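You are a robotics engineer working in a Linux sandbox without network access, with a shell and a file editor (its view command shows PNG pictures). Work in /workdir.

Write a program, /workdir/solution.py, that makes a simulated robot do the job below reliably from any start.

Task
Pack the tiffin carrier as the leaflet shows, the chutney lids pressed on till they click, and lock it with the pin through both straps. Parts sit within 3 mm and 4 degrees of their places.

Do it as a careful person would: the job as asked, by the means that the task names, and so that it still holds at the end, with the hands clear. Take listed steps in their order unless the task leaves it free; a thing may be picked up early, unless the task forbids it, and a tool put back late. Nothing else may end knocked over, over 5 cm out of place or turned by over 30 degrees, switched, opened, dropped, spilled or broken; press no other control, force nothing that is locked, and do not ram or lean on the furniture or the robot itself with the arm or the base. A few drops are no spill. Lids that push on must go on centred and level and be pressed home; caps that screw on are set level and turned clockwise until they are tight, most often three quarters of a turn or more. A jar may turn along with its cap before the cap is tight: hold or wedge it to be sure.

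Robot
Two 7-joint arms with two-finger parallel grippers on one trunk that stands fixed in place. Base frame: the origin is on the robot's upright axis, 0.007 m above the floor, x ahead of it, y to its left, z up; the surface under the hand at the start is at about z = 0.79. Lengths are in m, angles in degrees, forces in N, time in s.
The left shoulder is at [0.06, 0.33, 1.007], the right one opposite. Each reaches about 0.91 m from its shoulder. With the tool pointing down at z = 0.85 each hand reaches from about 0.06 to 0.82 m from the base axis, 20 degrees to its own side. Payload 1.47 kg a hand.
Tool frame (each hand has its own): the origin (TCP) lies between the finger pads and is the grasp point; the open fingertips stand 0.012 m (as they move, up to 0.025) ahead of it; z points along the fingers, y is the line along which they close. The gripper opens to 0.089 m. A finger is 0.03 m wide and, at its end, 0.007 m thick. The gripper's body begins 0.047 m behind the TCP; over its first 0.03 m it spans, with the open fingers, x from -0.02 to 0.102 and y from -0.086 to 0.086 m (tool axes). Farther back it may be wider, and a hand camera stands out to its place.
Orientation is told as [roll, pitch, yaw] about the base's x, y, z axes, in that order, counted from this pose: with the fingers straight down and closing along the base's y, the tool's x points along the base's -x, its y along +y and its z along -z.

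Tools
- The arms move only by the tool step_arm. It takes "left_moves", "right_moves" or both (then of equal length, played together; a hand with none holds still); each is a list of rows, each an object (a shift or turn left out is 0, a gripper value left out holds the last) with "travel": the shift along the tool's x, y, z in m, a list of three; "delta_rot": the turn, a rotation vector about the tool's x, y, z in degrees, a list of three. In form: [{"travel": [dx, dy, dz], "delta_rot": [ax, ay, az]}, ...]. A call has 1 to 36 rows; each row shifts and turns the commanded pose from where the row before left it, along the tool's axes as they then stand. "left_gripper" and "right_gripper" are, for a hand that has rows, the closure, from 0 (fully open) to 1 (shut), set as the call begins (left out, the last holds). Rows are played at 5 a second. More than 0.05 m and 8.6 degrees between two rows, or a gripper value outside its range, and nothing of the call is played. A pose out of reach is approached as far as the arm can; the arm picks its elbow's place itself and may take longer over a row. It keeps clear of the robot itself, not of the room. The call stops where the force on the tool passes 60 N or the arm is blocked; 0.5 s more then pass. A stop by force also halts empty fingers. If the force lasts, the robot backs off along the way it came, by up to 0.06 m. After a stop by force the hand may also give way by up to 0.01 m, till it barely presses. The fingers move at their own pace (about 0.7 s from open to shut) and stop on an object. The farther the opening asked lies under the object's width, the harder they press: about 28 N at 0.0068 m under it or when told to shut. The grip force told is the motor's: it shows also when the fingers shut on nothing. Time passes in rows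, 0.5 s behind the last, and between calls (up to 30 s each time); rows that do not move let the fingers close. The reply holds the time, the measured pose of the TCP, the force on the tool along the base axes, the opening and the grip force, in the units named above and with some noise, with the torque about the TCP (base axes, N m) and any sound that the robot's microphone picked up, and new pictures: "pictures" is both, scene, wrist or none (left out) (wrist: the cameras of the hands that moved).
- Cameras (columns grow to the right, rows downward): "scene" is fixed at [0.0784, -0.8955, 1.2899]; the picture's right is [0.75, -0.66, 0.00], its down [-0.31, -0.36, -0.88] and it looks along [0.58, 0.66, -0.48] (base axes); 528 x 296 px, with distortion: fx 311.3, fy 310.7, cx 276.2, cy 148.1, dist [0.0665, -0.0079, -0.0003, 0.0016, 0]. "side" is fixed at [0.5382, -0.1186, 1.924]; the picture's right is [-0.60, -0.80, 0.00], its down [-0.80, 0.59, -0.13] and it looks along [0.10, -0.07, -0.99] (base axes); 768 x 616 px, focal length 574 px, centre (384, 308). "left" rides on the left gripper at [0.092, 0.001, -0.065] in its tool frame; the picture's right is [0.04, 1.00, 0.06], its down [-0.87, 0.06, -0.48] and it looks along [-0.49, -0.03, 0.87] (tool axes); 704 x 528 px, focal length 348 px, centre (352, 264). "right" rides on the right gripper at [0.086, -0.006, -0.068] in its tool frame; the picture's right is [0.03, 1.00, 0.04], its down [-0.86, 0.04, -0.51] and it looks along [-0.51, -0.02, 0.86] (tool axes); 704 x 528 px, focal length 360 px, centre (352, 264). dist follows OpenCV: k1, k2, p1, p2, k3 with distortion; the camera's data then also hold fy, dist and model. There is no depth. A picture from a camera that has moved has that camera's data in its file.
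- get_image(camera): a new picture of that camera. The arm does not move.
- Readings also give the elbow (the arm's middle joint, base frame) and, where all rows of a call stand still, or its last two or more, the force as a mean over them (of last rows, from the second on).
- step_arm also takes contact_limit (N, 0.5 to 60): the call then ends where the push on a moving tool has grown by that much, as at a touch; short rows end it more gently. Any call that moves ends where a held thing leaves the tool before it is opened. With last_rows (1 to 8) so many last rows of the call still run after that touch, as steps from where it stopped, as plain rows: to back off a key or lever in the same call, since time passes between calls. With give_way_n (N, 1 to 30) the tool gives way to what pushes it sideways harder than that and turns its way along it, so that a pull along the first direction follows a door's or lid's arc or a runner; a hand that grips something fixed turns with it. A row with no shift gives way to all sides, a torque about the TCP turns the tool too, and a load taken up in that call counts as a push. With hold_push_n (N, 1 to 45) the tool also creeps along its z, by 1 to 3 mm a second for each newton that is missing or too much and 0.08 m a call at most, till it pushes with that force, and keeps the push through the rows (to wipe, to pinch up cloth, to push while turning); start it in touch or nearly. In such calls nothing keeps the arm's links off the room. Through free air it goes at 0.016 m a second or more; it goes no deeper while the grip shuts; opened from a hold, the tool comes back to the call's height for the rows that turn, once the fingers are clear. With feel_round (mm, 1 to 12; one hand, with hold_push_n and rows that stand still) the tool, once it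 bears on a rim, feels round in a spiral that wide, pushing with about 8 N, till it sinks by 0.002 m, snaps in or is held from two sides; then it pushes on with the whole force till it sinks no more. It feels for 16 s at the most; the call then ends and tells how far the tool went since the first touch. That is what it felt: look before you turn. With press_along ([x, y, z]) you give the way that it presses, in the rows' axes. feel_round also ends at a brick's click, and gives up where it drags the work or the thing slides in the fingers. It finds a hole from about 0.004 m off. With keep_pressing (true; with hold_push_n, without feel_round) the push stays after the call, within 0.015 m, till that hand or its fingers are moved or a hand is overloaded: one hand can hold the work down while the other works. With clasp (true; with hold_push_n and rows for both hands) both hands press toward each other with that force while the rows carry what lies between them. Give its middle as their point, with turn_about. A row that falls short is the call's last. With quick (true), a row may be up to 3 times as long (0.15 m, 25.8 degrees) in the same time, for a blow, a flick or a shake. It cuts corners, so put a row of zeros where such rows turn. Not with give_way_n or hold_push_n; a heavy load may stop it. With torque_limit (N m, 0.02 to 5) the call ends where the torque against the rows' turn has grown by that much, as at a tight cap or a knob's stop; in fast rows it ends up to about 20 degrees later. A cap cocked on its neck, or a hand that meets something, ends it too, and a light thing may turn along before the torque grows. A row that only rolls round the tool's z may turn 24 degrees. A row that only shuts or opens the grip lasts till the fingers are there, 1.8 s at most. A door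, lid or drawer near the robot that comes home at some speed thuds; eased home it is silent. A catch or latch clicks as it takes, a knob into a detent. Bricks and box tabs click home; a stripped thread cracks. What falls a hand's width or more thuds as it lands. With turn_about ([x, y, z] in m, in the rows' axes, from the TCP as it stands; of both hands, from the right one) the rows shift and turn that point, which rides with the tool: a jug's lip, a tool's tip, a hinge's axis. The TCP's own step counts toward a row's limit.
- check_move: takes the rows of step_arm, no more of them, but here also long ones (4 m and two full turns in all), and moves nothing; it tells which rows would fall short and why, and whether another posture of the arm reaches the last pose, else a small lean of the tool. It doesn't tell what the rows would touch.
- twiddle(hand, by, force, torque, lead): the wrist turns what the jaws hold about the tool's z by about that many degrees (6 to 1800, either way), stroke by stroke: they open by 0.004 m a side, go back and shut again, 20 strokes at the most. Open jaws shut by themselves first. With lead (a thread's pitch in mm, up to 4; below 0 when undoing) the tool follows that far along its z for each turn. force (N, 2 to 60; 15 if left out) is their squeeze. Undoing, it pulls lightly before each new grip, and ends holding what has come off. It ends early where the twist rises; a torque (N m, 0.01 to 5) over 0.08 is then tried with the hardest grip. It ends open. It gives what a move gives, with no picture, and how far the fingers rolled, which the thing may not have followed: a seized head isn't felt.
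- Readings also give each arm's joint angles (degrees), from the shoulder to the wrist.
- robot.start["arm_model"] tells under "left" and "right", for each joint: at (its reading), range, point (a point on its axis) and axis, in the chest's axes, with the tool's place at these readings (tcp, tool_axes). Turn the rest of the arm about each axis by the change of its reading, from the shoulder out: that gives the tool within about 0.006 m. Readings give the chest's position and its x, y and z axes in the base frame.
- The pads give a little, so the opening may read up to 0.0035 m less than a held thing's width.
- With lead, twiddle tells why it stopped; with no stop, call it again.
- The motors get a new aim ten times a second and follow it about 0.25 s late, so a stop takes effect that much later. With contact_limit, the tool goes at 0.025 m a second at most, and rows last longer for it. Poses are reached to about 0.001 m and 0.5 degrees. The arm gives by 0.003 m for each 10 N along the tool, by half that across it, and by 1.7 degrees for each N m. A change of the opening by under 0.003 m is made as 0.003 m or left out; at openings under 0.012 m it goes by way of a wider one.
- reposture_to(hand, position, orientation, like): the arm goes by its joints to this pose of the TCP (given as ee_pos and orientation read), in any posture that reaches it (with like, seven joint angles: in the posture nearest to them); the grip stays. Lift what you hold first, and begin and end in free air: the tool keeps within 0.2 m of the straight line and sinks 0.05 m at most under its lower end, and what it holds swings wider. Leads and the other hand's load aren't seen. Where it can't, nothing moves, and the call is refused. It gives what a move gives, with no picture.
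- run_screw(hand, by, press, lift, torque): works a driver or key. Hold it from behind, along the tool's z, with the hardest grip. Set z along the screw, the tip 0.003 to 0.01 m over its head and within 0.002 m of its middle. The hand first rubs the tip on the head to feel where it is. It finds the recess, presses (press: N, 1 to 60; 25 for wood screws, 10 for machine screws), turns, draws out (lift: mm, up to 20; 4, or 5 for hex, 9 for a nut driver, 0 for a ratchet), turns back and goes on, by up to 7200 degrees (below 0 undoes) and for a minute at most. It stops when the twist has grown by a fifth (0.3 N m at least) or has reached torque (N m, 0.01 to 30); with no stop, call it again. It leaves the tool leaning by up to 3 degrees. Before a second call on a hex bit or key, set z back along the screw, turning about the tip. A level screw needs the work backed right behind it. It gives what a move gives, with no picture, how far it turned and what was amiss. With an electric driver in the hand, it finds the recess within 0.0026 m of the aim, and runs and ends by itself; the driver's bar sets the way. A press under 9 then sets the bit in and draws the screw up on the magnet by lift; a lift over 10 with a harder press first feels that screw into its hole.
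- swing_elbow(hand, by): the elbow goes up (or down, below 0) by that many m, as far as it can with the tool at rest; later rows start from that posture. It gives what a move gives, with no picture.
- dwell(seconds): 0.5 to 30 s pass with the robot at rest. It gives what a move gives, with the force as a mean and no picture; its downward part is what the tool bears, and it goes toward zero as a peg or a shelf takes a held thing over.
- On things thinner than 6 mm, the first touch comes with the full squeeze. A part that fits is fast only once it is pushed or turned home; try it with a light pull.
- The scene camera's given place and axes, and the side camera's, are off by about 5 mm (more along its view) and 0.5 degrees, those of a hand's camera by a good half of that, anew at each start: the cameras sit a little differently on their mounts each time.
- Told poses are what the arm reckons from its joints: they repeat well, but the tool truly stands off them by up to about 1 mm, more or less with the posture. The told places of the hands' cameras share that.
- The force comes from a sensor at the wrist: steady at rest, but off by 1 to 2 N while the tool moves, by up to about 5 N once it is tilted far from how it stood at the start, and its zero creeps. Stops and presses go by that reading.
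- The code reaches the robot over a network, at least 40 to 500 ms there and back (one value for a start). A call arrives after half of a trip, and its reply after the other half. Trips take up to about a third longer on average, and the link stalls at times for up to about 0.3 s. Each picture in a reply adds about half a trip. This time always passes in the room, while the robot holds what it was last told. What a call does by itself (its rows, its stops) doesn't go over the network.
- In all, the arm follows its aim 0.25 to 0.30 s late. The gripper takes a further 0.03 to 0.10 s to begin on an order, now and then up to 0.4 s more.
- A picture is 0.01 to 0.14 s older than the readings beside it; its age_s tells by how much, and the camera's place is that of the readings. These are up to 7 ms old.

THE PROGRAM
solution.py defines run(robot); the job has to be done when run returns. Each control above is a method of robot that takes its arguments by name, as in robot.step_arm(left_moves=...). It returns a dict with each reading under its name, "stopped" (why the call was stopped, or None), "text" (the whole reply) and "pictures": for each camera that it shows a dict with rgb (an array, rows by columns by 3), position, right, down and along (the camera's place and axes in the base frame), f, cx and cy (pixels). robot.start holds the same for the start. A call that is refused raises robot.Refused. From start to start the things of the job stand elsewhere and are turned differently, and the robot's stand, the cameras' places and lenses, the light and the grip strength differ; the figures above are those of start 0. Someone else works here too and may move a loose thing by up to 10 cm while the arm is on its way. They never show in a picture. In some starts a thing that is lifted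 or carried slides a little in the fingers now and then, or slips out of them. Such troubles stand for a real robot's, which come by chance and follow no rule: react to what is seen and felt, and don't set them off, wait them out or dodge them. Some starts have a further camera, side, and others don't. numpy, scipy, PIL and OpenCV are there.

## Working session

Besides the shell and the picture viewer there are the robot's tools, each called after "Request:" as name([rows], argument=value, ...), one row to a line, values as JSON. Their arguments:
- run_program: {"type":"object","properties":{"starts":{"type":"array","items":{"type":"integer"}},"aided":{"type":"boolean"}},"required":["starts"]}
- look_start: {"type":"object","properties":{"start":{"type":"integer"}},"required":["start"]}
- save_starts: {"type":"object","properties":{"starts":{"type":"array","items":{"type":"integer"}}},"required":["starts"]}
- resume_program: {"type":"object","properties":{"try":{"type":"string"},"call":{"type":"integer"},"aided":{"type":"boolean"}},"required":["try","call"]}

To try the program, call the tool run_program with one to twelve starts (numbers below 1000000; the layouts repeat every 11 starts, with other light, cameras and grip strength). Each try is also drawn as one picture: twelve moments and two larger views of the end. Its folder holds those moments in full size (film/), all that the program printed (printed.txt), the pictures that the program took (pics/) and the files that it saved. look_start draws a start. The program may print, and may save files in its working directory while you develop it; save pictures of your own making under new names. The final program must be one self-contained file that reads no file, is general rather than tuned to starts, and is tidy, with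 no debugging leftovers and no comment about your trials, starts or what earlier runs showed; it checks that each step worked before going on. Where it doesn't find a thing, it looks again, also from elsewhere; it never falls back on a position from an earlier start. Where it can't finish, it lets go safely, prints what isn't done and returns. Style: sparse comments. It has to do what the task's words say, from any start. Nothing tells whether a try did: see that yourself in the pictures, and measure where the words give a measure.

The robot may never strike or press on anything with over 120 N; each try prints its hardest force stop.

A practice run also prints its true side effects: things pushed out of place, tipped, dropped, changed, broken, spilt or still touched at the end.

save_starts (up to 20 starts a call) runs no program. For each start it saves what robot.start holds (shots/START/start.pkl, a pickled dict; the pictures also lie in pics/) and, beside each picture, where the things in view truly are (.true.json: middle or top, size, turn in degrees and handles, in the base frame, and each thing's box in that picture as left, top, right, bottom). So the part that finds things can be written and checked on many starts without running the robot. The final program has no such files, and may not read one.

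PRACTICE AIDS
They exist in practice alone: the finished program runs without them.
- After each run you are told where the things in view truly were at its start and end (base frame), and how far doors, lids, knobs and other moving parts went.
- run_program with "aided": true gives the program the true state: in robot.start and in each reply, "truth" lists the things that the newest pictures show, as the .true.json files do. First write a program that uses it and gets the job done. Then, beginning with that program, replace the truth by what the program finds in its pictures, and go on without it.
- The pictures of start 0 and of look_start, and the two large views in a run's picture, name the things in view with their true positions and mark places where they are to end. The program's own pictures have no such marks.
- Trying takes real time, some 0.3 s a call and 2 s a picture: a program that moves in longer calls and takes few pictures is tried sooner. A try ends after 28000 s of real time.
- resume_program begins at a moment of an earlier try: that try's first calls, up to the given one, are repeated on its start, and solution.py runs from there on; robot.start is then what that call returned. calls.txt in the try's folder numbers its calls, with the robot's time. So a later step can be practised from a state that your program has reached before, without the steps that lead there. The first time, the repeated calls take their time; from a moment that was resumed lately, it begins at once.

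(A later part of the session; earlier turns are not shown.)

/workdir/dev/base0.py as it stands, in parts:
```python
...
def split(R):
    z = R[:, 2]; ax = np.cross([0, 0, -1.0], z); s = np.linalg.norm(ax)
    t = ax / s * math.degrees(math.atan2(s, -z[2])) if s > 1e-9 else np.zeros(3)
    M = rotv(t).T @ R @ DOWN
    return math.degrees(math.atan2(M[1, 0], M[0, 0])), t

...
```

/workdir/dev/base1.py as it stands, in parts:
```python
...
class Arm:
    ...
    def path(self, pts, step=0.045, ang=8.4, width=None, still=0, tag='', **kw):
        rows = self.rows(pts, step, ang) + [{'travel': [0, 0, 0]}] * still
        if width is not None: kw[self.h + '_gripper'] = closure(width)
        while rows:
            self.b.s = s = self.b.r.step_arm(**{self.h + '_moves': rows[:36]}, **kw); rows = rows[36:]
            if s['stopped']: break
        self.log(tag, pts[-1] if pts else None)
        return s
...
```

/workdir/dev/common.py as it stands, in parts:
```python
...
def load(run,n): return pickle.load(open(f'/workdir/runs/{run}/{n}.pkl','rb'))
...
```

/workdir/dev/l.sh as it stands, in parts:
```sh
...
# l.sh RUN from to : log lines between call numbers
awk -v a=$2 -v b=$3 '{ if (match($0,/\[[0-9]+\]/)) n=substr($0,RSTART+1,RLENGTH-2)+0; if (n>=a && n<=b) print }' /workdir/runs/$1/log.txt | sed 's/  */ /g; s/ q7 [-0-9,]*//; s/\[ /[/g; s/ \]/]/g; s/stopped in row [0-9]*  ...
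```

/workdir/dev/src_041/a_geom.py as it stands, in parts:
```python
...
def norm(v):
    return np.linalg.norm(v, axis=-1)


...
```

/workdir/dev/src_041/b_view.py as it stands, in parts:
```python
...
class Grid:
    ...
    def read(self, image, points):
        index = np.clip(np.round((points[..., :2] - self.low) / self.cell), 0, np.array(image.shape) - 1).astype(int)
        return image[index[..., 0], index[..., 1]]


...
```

Request:
resume_program(try="042_start508", call=270, aided=true)

```text
start 508: the program ran to its end; ended at 659 s after 2 calls; force stops 0; side effects: idli was dropped, not set down; picture: runs/044_start508/film.png
truly, at the start (base frame, m): tiffin frame middle [0.733, 0.103, 0.753], turned -94.0 degrees; tiffin tin middle [0.679, 0.257, 0.719], turned -177.0 degrees; tiffin tin middle [0.591, 0.018, 0.719], turned -178.0 degrees; idli middle [0.59, 0.466, 0.71], turned 164.0 degrees; idli middle [0.522, 0.495, 0.71], turned 107.0 degrees; idli middle [0.542, 0.437, 0.71], turned 75.0 degrees; mint chutney pot middle [0.721, -0.067, 0.709], turned -162.0 degrees; tomato chutney pot middle [0.704, -0.192, 0.709], turned -152.0 degrees; tiffin lid middle [0.55, 0.173, 0.72], turned -38.0 degrees; locking pin middle [0.811, -0.101, 0.702], turned -96.0 degrees; chutney pot lid middle [0.637, -0.116, 0.702], turned 174.0 degrees; chutney pot lid middle [0.634, -0.214, 0.702], turned -148.0 degrees; steel urad dal canister middle [0.682, -0.451, 0.765], turned -56.0 degrees; steel idli dish middle [0.564, 0.47, 0.706], turned 177.0 degrees; washing-up liquid middle [0.451, 0.629, 0.803], turned -46.0 degrees
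truly, at the end (base frame, m): tiffin frame middle [0.601, 0.001, 0.753], turned -90.0 degrees; tiffin tin middle [0.601, 0.0, 0.724], turned 93.0 degrees; tiffin tin middle [0.511, 0.31, 0.719], turned -148.0 degrees; idli middle [0.587, 0.026, 0.715], turned -69.0 degrees; idli middle [0.705, 0.004, 0.684], turned -9.0 degrees; idli middle [0.63, 0.001, 0.715], turned -170.0 degrees; mint chutney pot middle [0.746, -0.08, 0.709], turned -151.0 degrees; tomato chutney pot middle [0.704, -0.192, 0.709], turned -152.0 degrees; tiffin lid middle [0.55, 0.173, 0.72], turned -38.0 degrees; locking pin middle [0.811, -0.101, 0.702], turned -96.0 degrees; chutney pot lid middle [0.626, -0.152, 0.702], turned -171.0 degrees; chutney pot lid middle [0.634, -0.214, 0.702], turned -148.0 degrees; steel idli dish middle [0.564, 0.47, 0.706], turned 177.0 degrees; leaflet middle [0.919, 0.287, 0.828], turned -72.0 degrees; washing-up liquid middle [0.451, 0.629, 0.803], turned -46.0 degrees
{'stopped': None, 't': 658.9, 'left_ee_pos': [0.6833, 0.3111, 0.7959], 'left_orientation': [-0.1, 30.0, -178.3], 'left_wrist_force': [0.3, -0.3, 0.1], 'left_mean force': [0.1, -0.26, -0.09], 'left_moment': [0.04, 0.03, 0.03], 'left_gripper_width': 0.0135, 'left_grasp_force': 0.0}
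[([0.587, 0.026, 0.715], 0), ([0.705, 0.004, 0.684], 180), ([0.63, 0.001, 0.715], 0), ([0.587, 0.026, 0.715], 0), ([0.705, 0.004, 0.684], 180), ([0.63, 0.001, 0.715], 0)]
```

View /workdir/v/a.png

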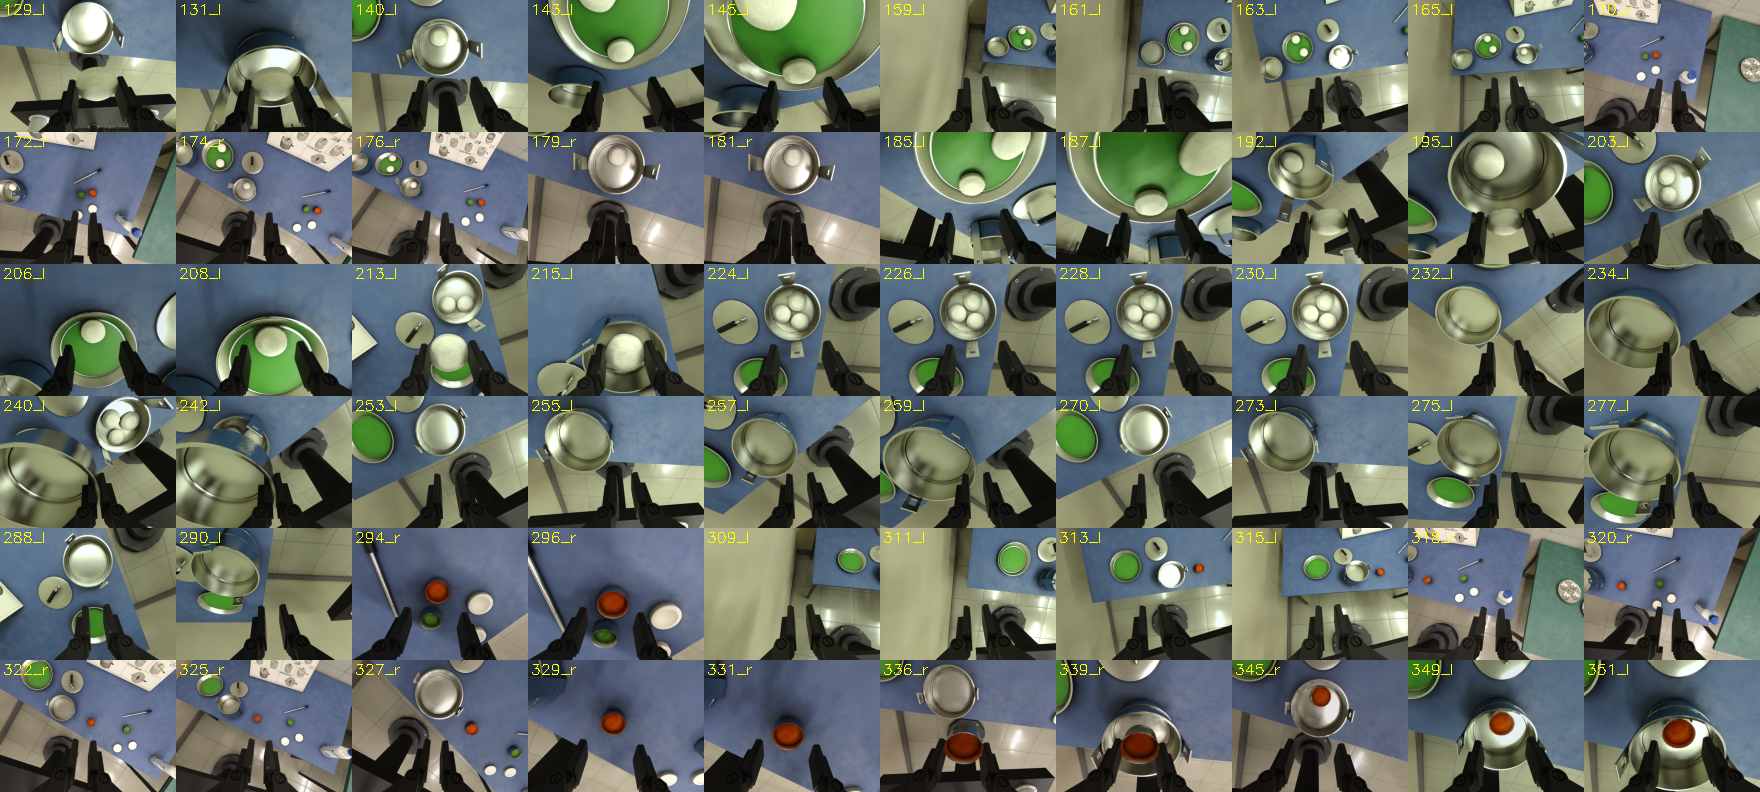

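```bash
cd /workdir && cat runs/042_start510/pics/242_left.json | tr -d ' \n' | cut -c1-400; echo; sed -n 195,262p runs/042_start510/calls.txt | awk '{printf "%s:%.1f%s ", $1, $2-p, ($4=="step_arm"?"":$4); p=$2}'; echo; echo; sed -n 222,246p runs/042_start508/calls.txt | awk '{printf "%s:%.1f%s ", $1, $2-p, ($4=="step_arm"?"":$4); p=$2}'; echo; grep -n dwell runs/042_start508/calls.txt runs/042_start510/calls.txt
cat > solution.py <<'E'
def run(robot):
    s = robot.start
    print({k[5:] if k[:4] == 'left' else k: s[k] for k in s if k.startswith('left_') and 'joint' not in k and 'elbow' not in k or k in ('stopped', 'heard', 't')})
E
```

```text
{"position":[0.601,-0.104,0.9595],"right":[-0.798,-0.6026,0.0113],"down":[-0.5063,0.6805,0.5296],"along":[-0.3269,0.4169,-0.8481],"f":389.9,"cx":352.0,"cy":264.0,"age_s":0.031}

195:476.4 196:3.5 197:0.8 198:1.9 199:0.8 200:2.6 201:1.2 202:1.0 203:4.7 204:0.8 205:2.8 206:0.8 207:0.9 208:1.1 209:3.7 210:0.9 211:2.1 212:0.8 213:1.1 214:1.2 215:2.7 216:0.8 217:3.0 218:0.9 219:3.1 220:0.8 221:1.9 222:0.9 223:2.5 224:1.0 225:0.8 226:1.1 227:0.8 228:2.1 229:0.8 230:1.1 231:1.4 232:2.9 233:0.8 234:3.0 235:0.9 236:4.1 237:0.8 238:1.9 239:0.9 240:2.5 241:1.0 242:0.8 243:1.1 244:0.8 245:2.1 246:0.8 247:1.0 248:1.4 249:3.3 250:0.8 251:3.7 252:0.8 253:7.7 254:5.0 255:0.8 256:1.8 257:0.8 258:2.2 259:1.0 260:1.0 261:4.2 262:2.1dwell 

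222:537.6 223:3.3 224:0.8 225:2.0 226:0.9 227:2.0 228:1.0 229:1.1 230:8.0 231:7.8 232:1.6 233:2.1dwell 234:1.1 235:1.2 236:0.9 237:7.1 238:2.0reposture_to 239:0.9 240:2.7 241:0.9 242:2.7 243:0.9 244:3.2 245:0.9 246:2.5 
runs/042_start508/calls.txt:118:118 284.6 s dwell
runs/042_start508/calls.txt:233:233 568.2 s dwell
runs/042_start510/calls.txt:122:122 311.3 s dwell
runs/042_start510/calls.txt:262:262 596.8 s dwell
```

Request:
resume_program(try="042_start510", call=214)

```text
start 510: the program ran to its end; ended at 509 s after 0 calls; force stops 0; side effects: none; picture: runs/045_start510/film.png
truly, at the start (base frame, m): tiffin frame middle [0.753, -0.176, 0.769], turned -128.0 degrees; tiffin tin middle [0.592, -0.011, 0.733], turned 169.0 degrees; tiffin tin middle [0.575, -0.238, 0.733], turned -175.0 degrees; idli middle [0.773, 0.207, 0.723], turned 17.0 degrees; idli middle [0.684, 0.241, 0.723], turned 97.0 degrees; idli middle [0.705, 0.183, 0.723], turned -104.0 degrees; mint chutney pot middle [0.61, -0.404, 0.722], turned 178.0 degrees; tomato chutney pot middle [0.627, -0.473, 0.722], turned 167.0 degrees; tiffin lid middle [0.76, 0.014, 0.734], turned -72.0 degrees; locking pin middle [0.725, -0.43, 0.714], turned -58.0 degrees; chutney pot lid middle [0.477, -0.396, 0.714], turned 169.0 degrees; chutney pot lid middle [0.527, -0.483, 0.714], turned 166.0 degrees; cream cleaner middle [0.485, -0.674, 0.813], turned 62.0 degrees; steel idli dish middle [0.723, 0.214, 0.719], turned -166.0 degrees
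truly, at the end (base frame, m): tiffin frame middle [0.591, -0.001, 0.769], turned -89.0 degrees; tiffin tin middle [0.591, -0.002, 0.782], turned 142.0 degrees; tiffin tin middle [0.592, -0.001, 0.738], turned -111.0 degrees; idli middle [0.577, -0.027, 0.728], turned -97.0 degrees; idli middle [0.576, 0.026, 0.728], turned 0.0 degrees; idli middle [0.621, -0.001, 0.728], turned -27.0 degrees; mint chutney pot middle [0.61, -0.404, 0.722], turned 178.0 degrees; tomato chutney pot middle [0.627, -0.473, 0.722], turned 167.0 degrees; tiffin lid middle [0.76, 0.014, 0.734], turned -72.0 degrees; locking pin middle [0.725, -0.43, 0.714], turned -58.0 degrees; chutney pot lid middle [0.477, -0.396, 0.714], turned 169.0 degrees; chutney pot lid middle [0.527, -0.483, 0.714], turned 166.0 degrees; steel idli dish middle [0.723, 0.214, 0.719], turned -166.0 degrees
{'stopped': None, 't': 509.1, 'ee_pos': [0.5446, -0.0421, 0.8537], 'orientation': [0.2, 0.9, 131.6], 'wrist_force': [-0.4, -1.4, -0.3], 'moment': [0.21, -0.05, 0.02], 'gripper_width': 0.0168, 'grasp_force': 0.0}
```

Request:
resume_program(try="042_start508", call=230)

```text
start 508: the program ran to its end; ended at 557 s after 0 calls; force stops 0; side effects: idli is still touched; picture: runs/046_start508/film.png
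truly, at the start (base frame, m): tiffin frame middle [0.733, 0.103, 0.753], turned -94.0 degrees; tiffin tin middle [0.679, 0.257, 0.719], turned -177.0 degrees; tiffin tin middle [0.591, 0.018, 0.719], turned -178.0 degrees; idli middle [0.59, 0.466, 0.71], turned 164.0 degrees; idli middle [0.522, 0.495, 0.71], turned 107.0 degrees; idli middle [0.542, 0.437, 0.71], turned 75.0 degrees; mint chutney pot middle [0.721, -0.067, 0.709], turned -162.0 degrees; tomato chutney pot middle [0.704, -0.192, 0.709], turned -152.0 degrees; tiffin lid middle [0.55, 0.173, 0.72], turned -38.0 degrees; locking pin middle [0.811, -0.101, 0.702], turned -96.0 degrees; chutney pot lid middle [0.637, -0.116, 0.702], turned 174.0 degrees; chutney pot lid middle [0.634, -0.214, 0.702], turned -148.0 degrees; steel urad dal canister middle [0.682, -0.451, 0.765], turned -56.0 degrees; steel idli dish middle [0.564, 0.47, 0.706], turned 177.0 degrees; washing-up liquid middle [0.451, 0.629, 0.803], turned -46.0 degrees
truly, at the end (base frame, m): tiffin frame middle [0.601, 0.001, 0.753], turned -90.0 degrees; tiffin tin middle [0.602, 0.001, 0.724], turned 94.0 degrees; tiffin tin middle [0.511, 0.31, 0.719], turned -148.0 degrees; idli middle [0.588, 0.026, 0.715], turned -69.0 degrees; idli middle [0.584, 0.289, 0.787], turned -12.0 degrees; idli middle [0.63, 0.001, 0.715], turned -170.0 degrees; mint chutney pot middle [0.746, -0.08, 0.709], turned -151.0 degrees; tomato chutney pot middle [0.704, -0.192, 0.709], turned -152.0 degrees; tiffin lid middle [0.55, 0.173, 0.72], turned -38.0 degrees; locking pin middle [0.811, -0.101, 0.702], turned -96.0 degrees; chutney pot lid middle [0.626, -0.152, 0.702], turned -171.0 degrees; chutney pot lid middle [0.634, -0.214, 0.702], turned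 -148.0 degrees; steel idli dish middle [0.564, 0.47, 0.706], turned 177.0 degrees; leaflet middle [0.919, 0.287, 0.828], turned -72.0 degrees; washing-up liquid middle [0.451, 0.629, 0.803], turned -46.0 degrees
{'stopped': None, 't': 556.7, 'ee_pos': [0.5861, 0.2899, 0.8059], 'orientation': [-4.2, -8.9, -147.0], 'wrist_force': [0.3, -0.2, -0.5], 'moment': [0.04, 0.01, -0.02], 'gripper_width': 0.0432, 'grasp_force': 3.5}
```

Request:
resume_program(try="042_start510", call=231)

```text
start 510: the program ran to its end; ended at 535 s after 0 calls; force stops 0; side effects: none; picture: runs/047_start510/film.png
truly, at the start (base frame, m): tiffin frame middle [0.753, -0.176, 0.769], turned -128.0 degrees; tiffin tin middle [0.592, -0.011, 0.733], turned 169.0 degrees; tiffin tin middle [0.575, -0.238, 0.733], turned -175.0 degrees; idli middle [0.773, 0.207, 0.723], turned 17.0 degrees; idli middle [0.684, 0.241, 0.723], turned 97.0 degrees; idli middle [0.705, 0.183, 0.723], turned -104.0 degrees; mint chutney pot middle [0.61, -0.404, 0.722], turned 178.0 degrees; tomato chutney pot middle [0.627, -0.473, 0.722], turned 167.0 degrees; tiffin lid middle [0.76, 0.014, 0.734], turned -72.0 degrees; locking pin middle [0.725, -0.43, 0.714], turned -58.0 degrees; chutney pot lid middle [0.477, -0.396, 0.714], turned 169.0 degrees; chutney pot lid middle [0.527, -0.483, 0.714], turned 166.0 degrees; cream cleaner middle [0.485, -0.674, 0.813], turned 62.0 degrees; steel idli dish middle [0.723, 0.214, 0.719], turned -166.0 degrees
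truly, at the end (base frame, m): tiffin frame middle [0.591, -0.001, 0.769], turned -89.0 degrees; tiffin tin middle [0.59, 0.001, 0.782], turned 145.0 degrees; tiffin tin middle [0.589, 0.0, 0.738], turned -109.0 degrees; mint chutney pot middle [0.61, -0.404, 0.722], turned 178.0 degrees; tomato chutney pot middle [0.627, -0.473, 0.722], turned 167.0 degrees; tiffin lid middle [0.76, 0.014, 0.734], turned -72.0 degrees; locking pin middle [0.725, -0.43, 0.714], turned -58.0 degrees; chutney pot lid middle [0.477, -0.396, 0.714], turned 169.0 degrees; chutney pot lid middle [0.527, -0.483, 0.714], turned 166.0 degrees; steel idli dish middle [0.723, 0.214, 0.719], turned -166.0 degrees
{'stopped': None, 't': 534.8, 'ee_pos': [0.5448, -0.0398, 0.8531], 'orientation': [-0.3, -0.1, 131.5], 'wrist_force': [-0.5, -1.0, -0.2], 'moment': [0.17, -0.06, 0.01], 'gripper_width': 0.0168, 'grasp_force': 0.0}
```

Request:
resume_program(try="042_start508", call=231)

```text
start 508: the program ran to its end; ended at 561 s after 0 calls; force stops 0; side effects: none; picture: runs/048_start508/film.png
truly, at the start (base frame, m): tiffin frame middle [0.733, 0.103, 0.753], turned -94.0 degrees; tiffin tin middle [0.679, 0.257, 0.719], turned -177.0 degrees; tiffin tin middle [0.591, 0.018, 0.719], turned -178.0 degrees; idli middle [0.59, 0.466, 0.71], turned 164.0 degrees; idli middle [0.522, 0.495, 0.71], turned 107.0 degrees; idli middle [0.542, 0.437, 0.71], turned 75.0 degrees; mint chutney pot middle [0.721, -0.067, 0.709], turned -162.0 degrees; tomato chutney pot middle [0.704, -0.192, 0.709], turned -152.0 degrees; tiffin lid middle [0.55, 0.173, 0.72], turned -38.0 degrees; locking pin middle [0.811, -0.101, 0.702], turned -96.0 degrees; chutney pot lid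 middle [0.637, -0.116, 0.702], turned 174.0 degrees; chutney pot lid middle [0.634, -0.214, 0.702], turned -148.0 degrees; steel urad dal canister middle [0.682, -0.451, 0.765], turned -56.0 degrees; steel idli dish middle [0.564, 0.47, 0.706], turned 177.0 degrees; washing-up liquid middle [0.451, 0.629, 0.803], turned -46.0 degrees
truly, at the end (base frame, m): tiffin frame middle [0.601, 0.001, 0.753], turned -90.0 degrees; tiffin tin middle [0.602, 0.001, 0.724], turned 94.0 degrees; tiffin tin middle [0.51, 0.309, 0.719], turned -148.0 degrees; idli middle [0.588, 0.026, 0.715], turned -69.0 degrees; idli middle [0.567, 0.368, 0.706], turned 22.0 degrees; idli middle [0.63, 0.001, 0.715], turned -170.0 degrees; mint chutney pot middle [0.746, -0.08, 0.709], turned -151.0 degrees; tomato chutney pot middle [0.704, -0.192, 0.709], turned -152.0 degrees; tiffin lid middle [0.55, 0.173, 0.72], turned -38.0 degrees; locking pin middle [0.811, -0.101, 0.702], turned -96.0 degrees; chutney pot lid middle [0.626, -0.152, 0.702], turned -171.0 degrees; chutney pot lid middle [0.634, -0.214, 0.702], turned -148.0 degrees; leaflet middle [0.919, 0.287, 0.828], turned -72.0 degrees; steel idli dish middle [0.564, 0.471, 0.706], turned 177.0 degrees
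{'stopped': None, 't': 561.2, 'ee_pos': [0.769, 0.2529, 0.8104], 'orientation': [3.7, 0.8, 128.6], 'wrist_force': [-0.2, -0.1, -0.2], 'moment': [0.03, -0.05, 0.0], 'gripper_width': 0.0417, 'grasp_force': 0.1}
```

```bash
cd /workdir && cp dev/final_041.py solution.py; sed -n '/===== the idlis/,/===== the upper/p' runs/043_start508/log.txt | sed 's/ q7 [-0-9,]*//; s/ M \[[^]]*\]//' | grep -E "> pick|RAISED|load idli|w 4[0-4]\.[0-9]/[1-9].*|SNAG pack" | grep -vE "2.5 +(TOUCH)? *$" | cut -c1-170 | head -50
```

```text
> pick [92] idli (left tilt4 ([0.5416 0.4379 0.6997] )) 0.0120
  [98] t247 l n0 [0.5442 0.4419 0.7267]  F [ 0.  -0.3 -0.2] w 42.9/3.1   
  [100] t250 l n1 [0.5436 0.4417 0.7385] err [-0.5 -0.  -0.1] 0.2 F [ 0.2 -0.2 -0.5] w 42.9/3.8  RAISED 
< SNAG pack the idli slipped in the fingers
< SNAG pack_idlis the idli slipped in the fingers
  [102] t253 l n5 [0.5439 0.442  0.7568] err [-0.3  0.1  0.1] 0.0 F [ 0.  -0.3 -0.4] w 42.9/4.1   
    load idli [1.0, 1.0, 1.0, 0.42] moved(tool) [-0.1 -0.   0. ] [-0.  0.  0.] TRUTH d [-0.5 -0.1  0.8] tilt 0.0/2 v030
  [105] t256 l n1 [0.5443 0.4421 0.7311] err [0.  0.1 0.3] 0.0 F [ 0.  -0.2 -0.4] w 42.9/3.9   
> pick [131] idli (left tilt0 ([0.5419 0.438  0.6997] )) 0.0120
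  [138] t345 l n0 [0.5433 0.4395 0.7261]  F [-0.3 -0.1 -0. ] w 43.2/3.2   
  [139] t346 l n1 [0.5432 0.4393 0.7379] err [-0.2 -0.2  0.1] 0.1 F [ 0.1 -0.3 -0.6] w 43.2/2.9   
  [140] t352 l n29 [0.5681 0.0328 0.8628] err [0.1 0.6 0.2] 0.4 F [-0.  -0.6 -0.5] w 42.9/3.3   
    load idli [1.0, 1.0, 0.61, 0.5] moved(tool) [0.4 0.  0.2] [-0.  -0.   0.1] TRUTH d [0.4 0.8 0.3] tilt 0.3/1 v042
  [142] t356 l n9 [ 0.6263 -0.0001  0.7863] err [ 0.5  0.  -0.3] 0.3 F [ 0.2 -0.4 -0.8] w 42.9/3.1   
    load idli [0.91, 0.91, 0.38, 0.41] moved(tool) [ 0.1  0.  -0.4] [-0. -0.  0.] TRUTH d [0.5 1.  0.2] tilt 0.2/0 v043
  [144] t358 l n1 [ 0.6263 -0.0001  0.7865] err [ 0.6 -0.   0. ] 0.2 F [ 0.2 -0.5 -0.5] w 42.9/2.6   
  [146] t361 l n1 [ 0.6255 -0.0003  0.7343] err [-0.2 -0.2 -0.3] 0.4 F [ 0.  -0.3 -0.5] w 42.9/3.3   
> pick [151] idli (left tilt10 ([0.5896 0.4667 0.6997] )) 0.0120
  [157] t391 l n0 [0.5865 0.4663 0.7275]  F [-0.1 -0.4 -0.3] w 43.2/3.5   
  [158] t392 l n1 [0.5863 0.4663 0.7403] err [-0.1  0.   0.6] 0.4 F [-0.1 -0.2 -0.5] w 43.2/4.1   
  [160] t401 l n41 [ 0.5512 -0.0821  0.8928] err [-1.   0.1  1.1] 0.3 F [-0.  -0.3 -0.2] w 42.9/2.8   
    load idli [0.72, 0.72, 0.88, 0.86] moved(tool) [-0.9  0.   6.1] [ 0.  0. -0.] TRUTH d [ 1.4 -0.3 -5.1] tilt 0.2/2 v047
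  [162] t405 l n11 [0.588  0.0222 0.7936] err [-0.3  0.6 -0.1] 0.4 F [ 0.2 -0.3 -0.8] w 42.9/2.6   
    load idli [0.78, 0.81, 0.44, 0.47] moved(tool) [ 0.5  0.  -3.7] [ 0. -0. -0.] TRUTH d [ 1.5 -1.1 -1.2] tilt 0.1/2 v048
  [164] t407 l n1 [0.5886 0.0215 0.7899] err [ 0.4 -0.2  0. ] 0.3 F [ 0.1 -0.5 -0.5] w 42.9/3.2   
  [166] t411 l n1 [0.5885 0.0219 0.7375] err [ 0.3  0.2 -0.5] 0.3 F [ 0.2 -0.4 -0.5] w 42.9/3.6   
> pick [171] idli (right tilt10 ([0.5856 0.0262 0.7042] )) 0.0060
  [179] t461 r n0 [0.5888 0.0196 0.7323]  F [-0.3 -0.2  0.5] w 42.9/3.9   
  [180] t462 r n1 [0.5882 0.0193 0.7385] err [-0.5 -0.2  0.1] 0.1 F [-0.2 -0.3 -0.5] w 42.9/3.9   
  [182] t464 r n1 [0.5898 0.0182 0.7363] err [ 0.4  0.3 -0.1] 0.1 F [-0.3 -0.2 -0.4] w 42.9/3.7   
> pick [187] idli (left tilt14 ([0.5218 0.4956 0.6997] )) 0.0120
  [194] t507 l n0 [0.5258 0.4923 0.7283]  F [ 0.1 -0.3  0. ] w 43.2/3.2   
  [195] t508 l n1 [0.5262 0.4922 0.7399] err [ 0.2  0.1 -0.5] 0.1 F [ 0.  -0.3 -0.7] w 43.2/2.7   
  [197] t524 l n72 [0.6568 0.0312 0.8527] err [-0.6  0.1  1.3] 0.2 F [-0.1 -0.1 -0.7] w 42.9/1.9   
    load idli [0.76, 0.76, 0.83, 0.9] moved(tool) [-1.4  0.1  4.2] [ 0. -0. -0.] TRUTH d [-0.1 -0.1 -4.3] tilt 0.1/2 v055
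  [199] t527 l n8 [ 0.588  -0.0219  0.7929] err [-0.3  0.3 -0.4] 0.2 F [ 0.2 -0.2 -0.9] w 42.9/3.4   
    load idli [0.8, 0.88, 0.88, 0.38] moved(tool) [-0.2 -0.1 -0.3] [ 0. -0. -0.] TRUTH d [ 0.3  0.9 -4. ] tilt 0.1/2 v056
  [201] t529 l n1 [ 0.5881 -0.022   0.7931] err [-0.1  0.4 -0.1] 0.2 F [-0.1 -0.4 -0.7] w 42.9/3.3   
```

```bash
cd /workdir && cat > /tmp/i.py <<'E'
import re,glob,os,numpy as np,collections
R=[]
for d in sorted(glob.glob('/workdir/runs/0*')):
    f=d+'/log.txt'
    if not os.path.exists(f) or int(d.split('/')[-1][:3])<18: continue
    txt=open(f).read()
    for m in re.finditer(r'> pick \[\d+\] idli \(\w+ tilt(\d+)[^\n]*0\.0120\n(.*?)(< lower|SNAG)',txt,re.S):
        rows=re.findall(r'\] t(\d+) \w n(\d+) .* w (\S+)/(\S+)([^\n]*)',m.group(2))
        g=next((i for i,r in enumerate(rows) if r[1]=='0' and float(r[3])>1.5),None)
        if g is None: continue
        slip='RAISED' in m.group(2)
        mv=[np.array(x.split(),float) for x in re.findall(r'load idli .*? moved\(tool\) \[(.*?)\]',m.group(2))]
        R.append((d.split('/')[-1],int(m.group(1)),float(rows[g][3]),int(rows[-1][0])-int(rows[g][0]),max(int(r[1]) for r in rows[g:]),slip,round(sum(v[2] for v in mv),1) if mv else None,len(rows)-1-g))
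print(len(R),'slips',sum(r[5] for r in R))
for r in R:
    if r[5]: print(r)
for name,k,edges in (('tilt',1,[0,1,8,12,16,50]),('force',2,[0,2.5,3,3.5,4,5,20]),('rows',4,[0,25,36,50,65,200])):
    print(name,[(a,sum(r[5] for r in R if a<=r[k]<b),sum(a<=r[k]<b for r in R)) for a,b in zip(edges,edges[1:])])
print('force pct',np.percentile([r[2] for r in R],[0,5,50,95,100]))
print('slid',np.percentile([r[6] for r in R if r[6] is not None],[5,50,80,90,95,98,100]))
E
python /tmp/i.py
```

```text
239 slips 12
('018_start26', 14, 3.2, 12, 20, True, np.float64(0.0), 3)
('019_start44', 7, 3.9, 4, 1, True, None, 1)
('020_start57', 14, 11.8, 3, 1, True, None, 2)
('020_start60', 10, 6.1, 18, 20, True, np.float64(7.4), 5)
('020_start63', 7, 7.6, 4, 1, True, None, 1)
('029_start81', 14, 2.6, 10, 19, True, np.float64(-0.2), 3)
('032_start103', 10, 18.2, 3, 1, True, None, 1)
('033_start103', 14, 3.1, 12, 26, True, np.float64(-1.0), 3)
('039_start24', 10, 3.7, 3, 1, True, None, 1)
('039_start24', 10, 3.9, 6, 37, True, None, 2)
('039_start312', 14, 1.9, 9, 20, True, None, 4)
('043_start508', 4, 3.1, 3, 1, True, None, 1)
tilt [(0, 0, 13), (1, 3, 99), (8, 4, 42), (12, 5, 84), (16, 0, 1)]
force [(0, 1, 11), (2.5, 1, 43), (3, 3, 47), (3.5, 3, 43), (4, 0, 55), (5, 4, 40)]
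rows [(0, 10, 60), (25, 1, 55), (36, 1, 86), (50, 0, 24), (65, 0, 14)]
force pct [ 1.9  2.5  3.7  6.  18.2]
slid [-1.5  -0.5   0.1   1.7   3.9   5.22  7.4 ]
```

```bash
cd /workdir && cat > /tmp/j.py <<'E'
import re,glob,os,numpy as np,pickle
R=[];S=[]
for d in sorted(glob.glob('/workdir/runs/0*')):
    f=d+'/log.txt'; n=d.split('/')[-1]
    if not os.path.exists(f) or int(n[:3])<18: continue
    txt=open(f).read()
    for m in re.finditer(r'load (tin|lid|frame|cap|idli) .*? moved\(tool\) \[(.*?)\] .*?TRUTH d \[(.*?)\]',txt):
        a,b=(np.array(m.group(k).split(),float) for k in (2,3))
        if a[2]+b[2]>2.2: S.append((m.group(1),round(float(a[2]+b[2]),1)))
    for sec in re.finditer(r'===== (the lower tin|the upper tin|the check of the pots|the lid)\n(.*?)(?======|\Z)',txt,re.S):
        prev=None
        for m in re.finditer(r'> in_place \[\d+\] (tin|lid) .*?down (v\d+) .*?play \[(.*?)\].*?< (?:SNAG )?in_place (\w+)',sec.group(2),re.S):
            try: T=pickle.load(open(f'{d}/{m.group(2)}.pkl','rb'))['truth']
            except Exception: continue
            fr=[u for u in T or [] if u['name']=='tiffin frame']
            if not fr: continue
            off=lambda u:np.hypot(*np.subtract(u['centre'],fr[0]['centre'])[:2])*1e3
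            t=sorted([u for u in T if u['name'] in('tiffin tin','tiffin lid') and off(u)<10],key=lambda u:u['centre'][2])
            yaw=t[-2]['yaw']-fr[0]['yaw'] if len(t)>1 else None
            R.append((sec.group(1),np.linalg.norm(np.array(m.group(3).split(),float)),off(t[-1]),m.group(4),None if prev is None or yaw is None else yaw-prev,n)); prev=yaw
for s in ('the lower tin','the upper tin','the check of the pots','the lid'):
    r=[x for x in R if x[0]==s]
    print(s,len(r),'false',sum(x[3]!='True' for x in r),'true off pct',np.percentile([x[2] for x in r],[50,90,97,100]).round(1))
    print('   measured>1.8:',sorted((round(float(x[1]),1),round(float(x[2]),1)) for x in r if x[1]>1.8))
    print('   turn under it at re-seats',[x[4] for x in r if x[4] is not None])
print(sorted(S))
E
python /tmp/j.py
```

```text
the lower tin 82 false 8 true off pct [1.  2.  2.7 3. ]
   measured>1.8: [(1.8, 2.2), (1.8, 2.2), (1.9, 1.4), (1.9, 1.4), (2.1, 3.0), (2.2, 1.0), (2.3, 1.4), (2.4, 3.0), (2.7, 3.0), (2.8, 2.0)]
   turn under it at re-seats []
the upper tin 79 false 5 true off pct [1.  1.4 2.  2.2]
   measured>1.8: []
   turn under it at re-seats [-1.0, 0.0, 0.0]
the check of the pots 77 false 4 true off pct [1.  1.4 2.2 2.8]
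   measured>1.8: [(1.9, 2.2), (3.4, 2.8)]
   turn under it at re-seats [0.0, 0.0, 0.0]
the lid 73 false 4 true off pct [1.  1.4 1.4 2.2]
   measured>1.8: [(1.9, 2.0), (2.0, 2.2)]
   turn under it at re-seats [0.0, 0.0, 0.0, 166.0]
[('cap', 2.3), ('cap', 2.3), ('cap', 2.3), ('cap', 2.4), ('cap', 2.6), ('cap', 2.8), ('cap', 3.9), ('cap', 4.2), ('frame', 5.7), ('frame', 6.4), ('frame', 7.3), ('idli', 2.3), ('idli', 2.4), ('idli', 2.4), ('idli', 2.5), ('idli', 2.9), ('idli', 3.6), ('idli', 4.2), ('idli', 4.8), ('lid', 2.6), ('lid', 4.4), ('lid', 11.5), ('tin', 2.4), ('tin', 3.0), ('tin', 3.1), ('tin', 3.1), ('tin', 3.7), ('tin', 3.7), ('tin', 3.8), ('tin', 3.9), ('tin', 4.4), ('tin', 5.2), ('tin', 5.2), ('tin', 5.3), ('tin', 5.6), ('tin', 5.6), ('tin', 5.7), ('tin', 5.8), ('tin', 5.8), ('tin', 6.0), ('tin', 6.1), ('tin', 6.4), ('tin', 6.5), ('tin', 7.2), ('tin', 7.6), ('tin', 7.8), ('tin', 8.2), ('tin', 16.7), ('tin', 16.9), ('tin', 17.0), ('tin', 20.5)]
```

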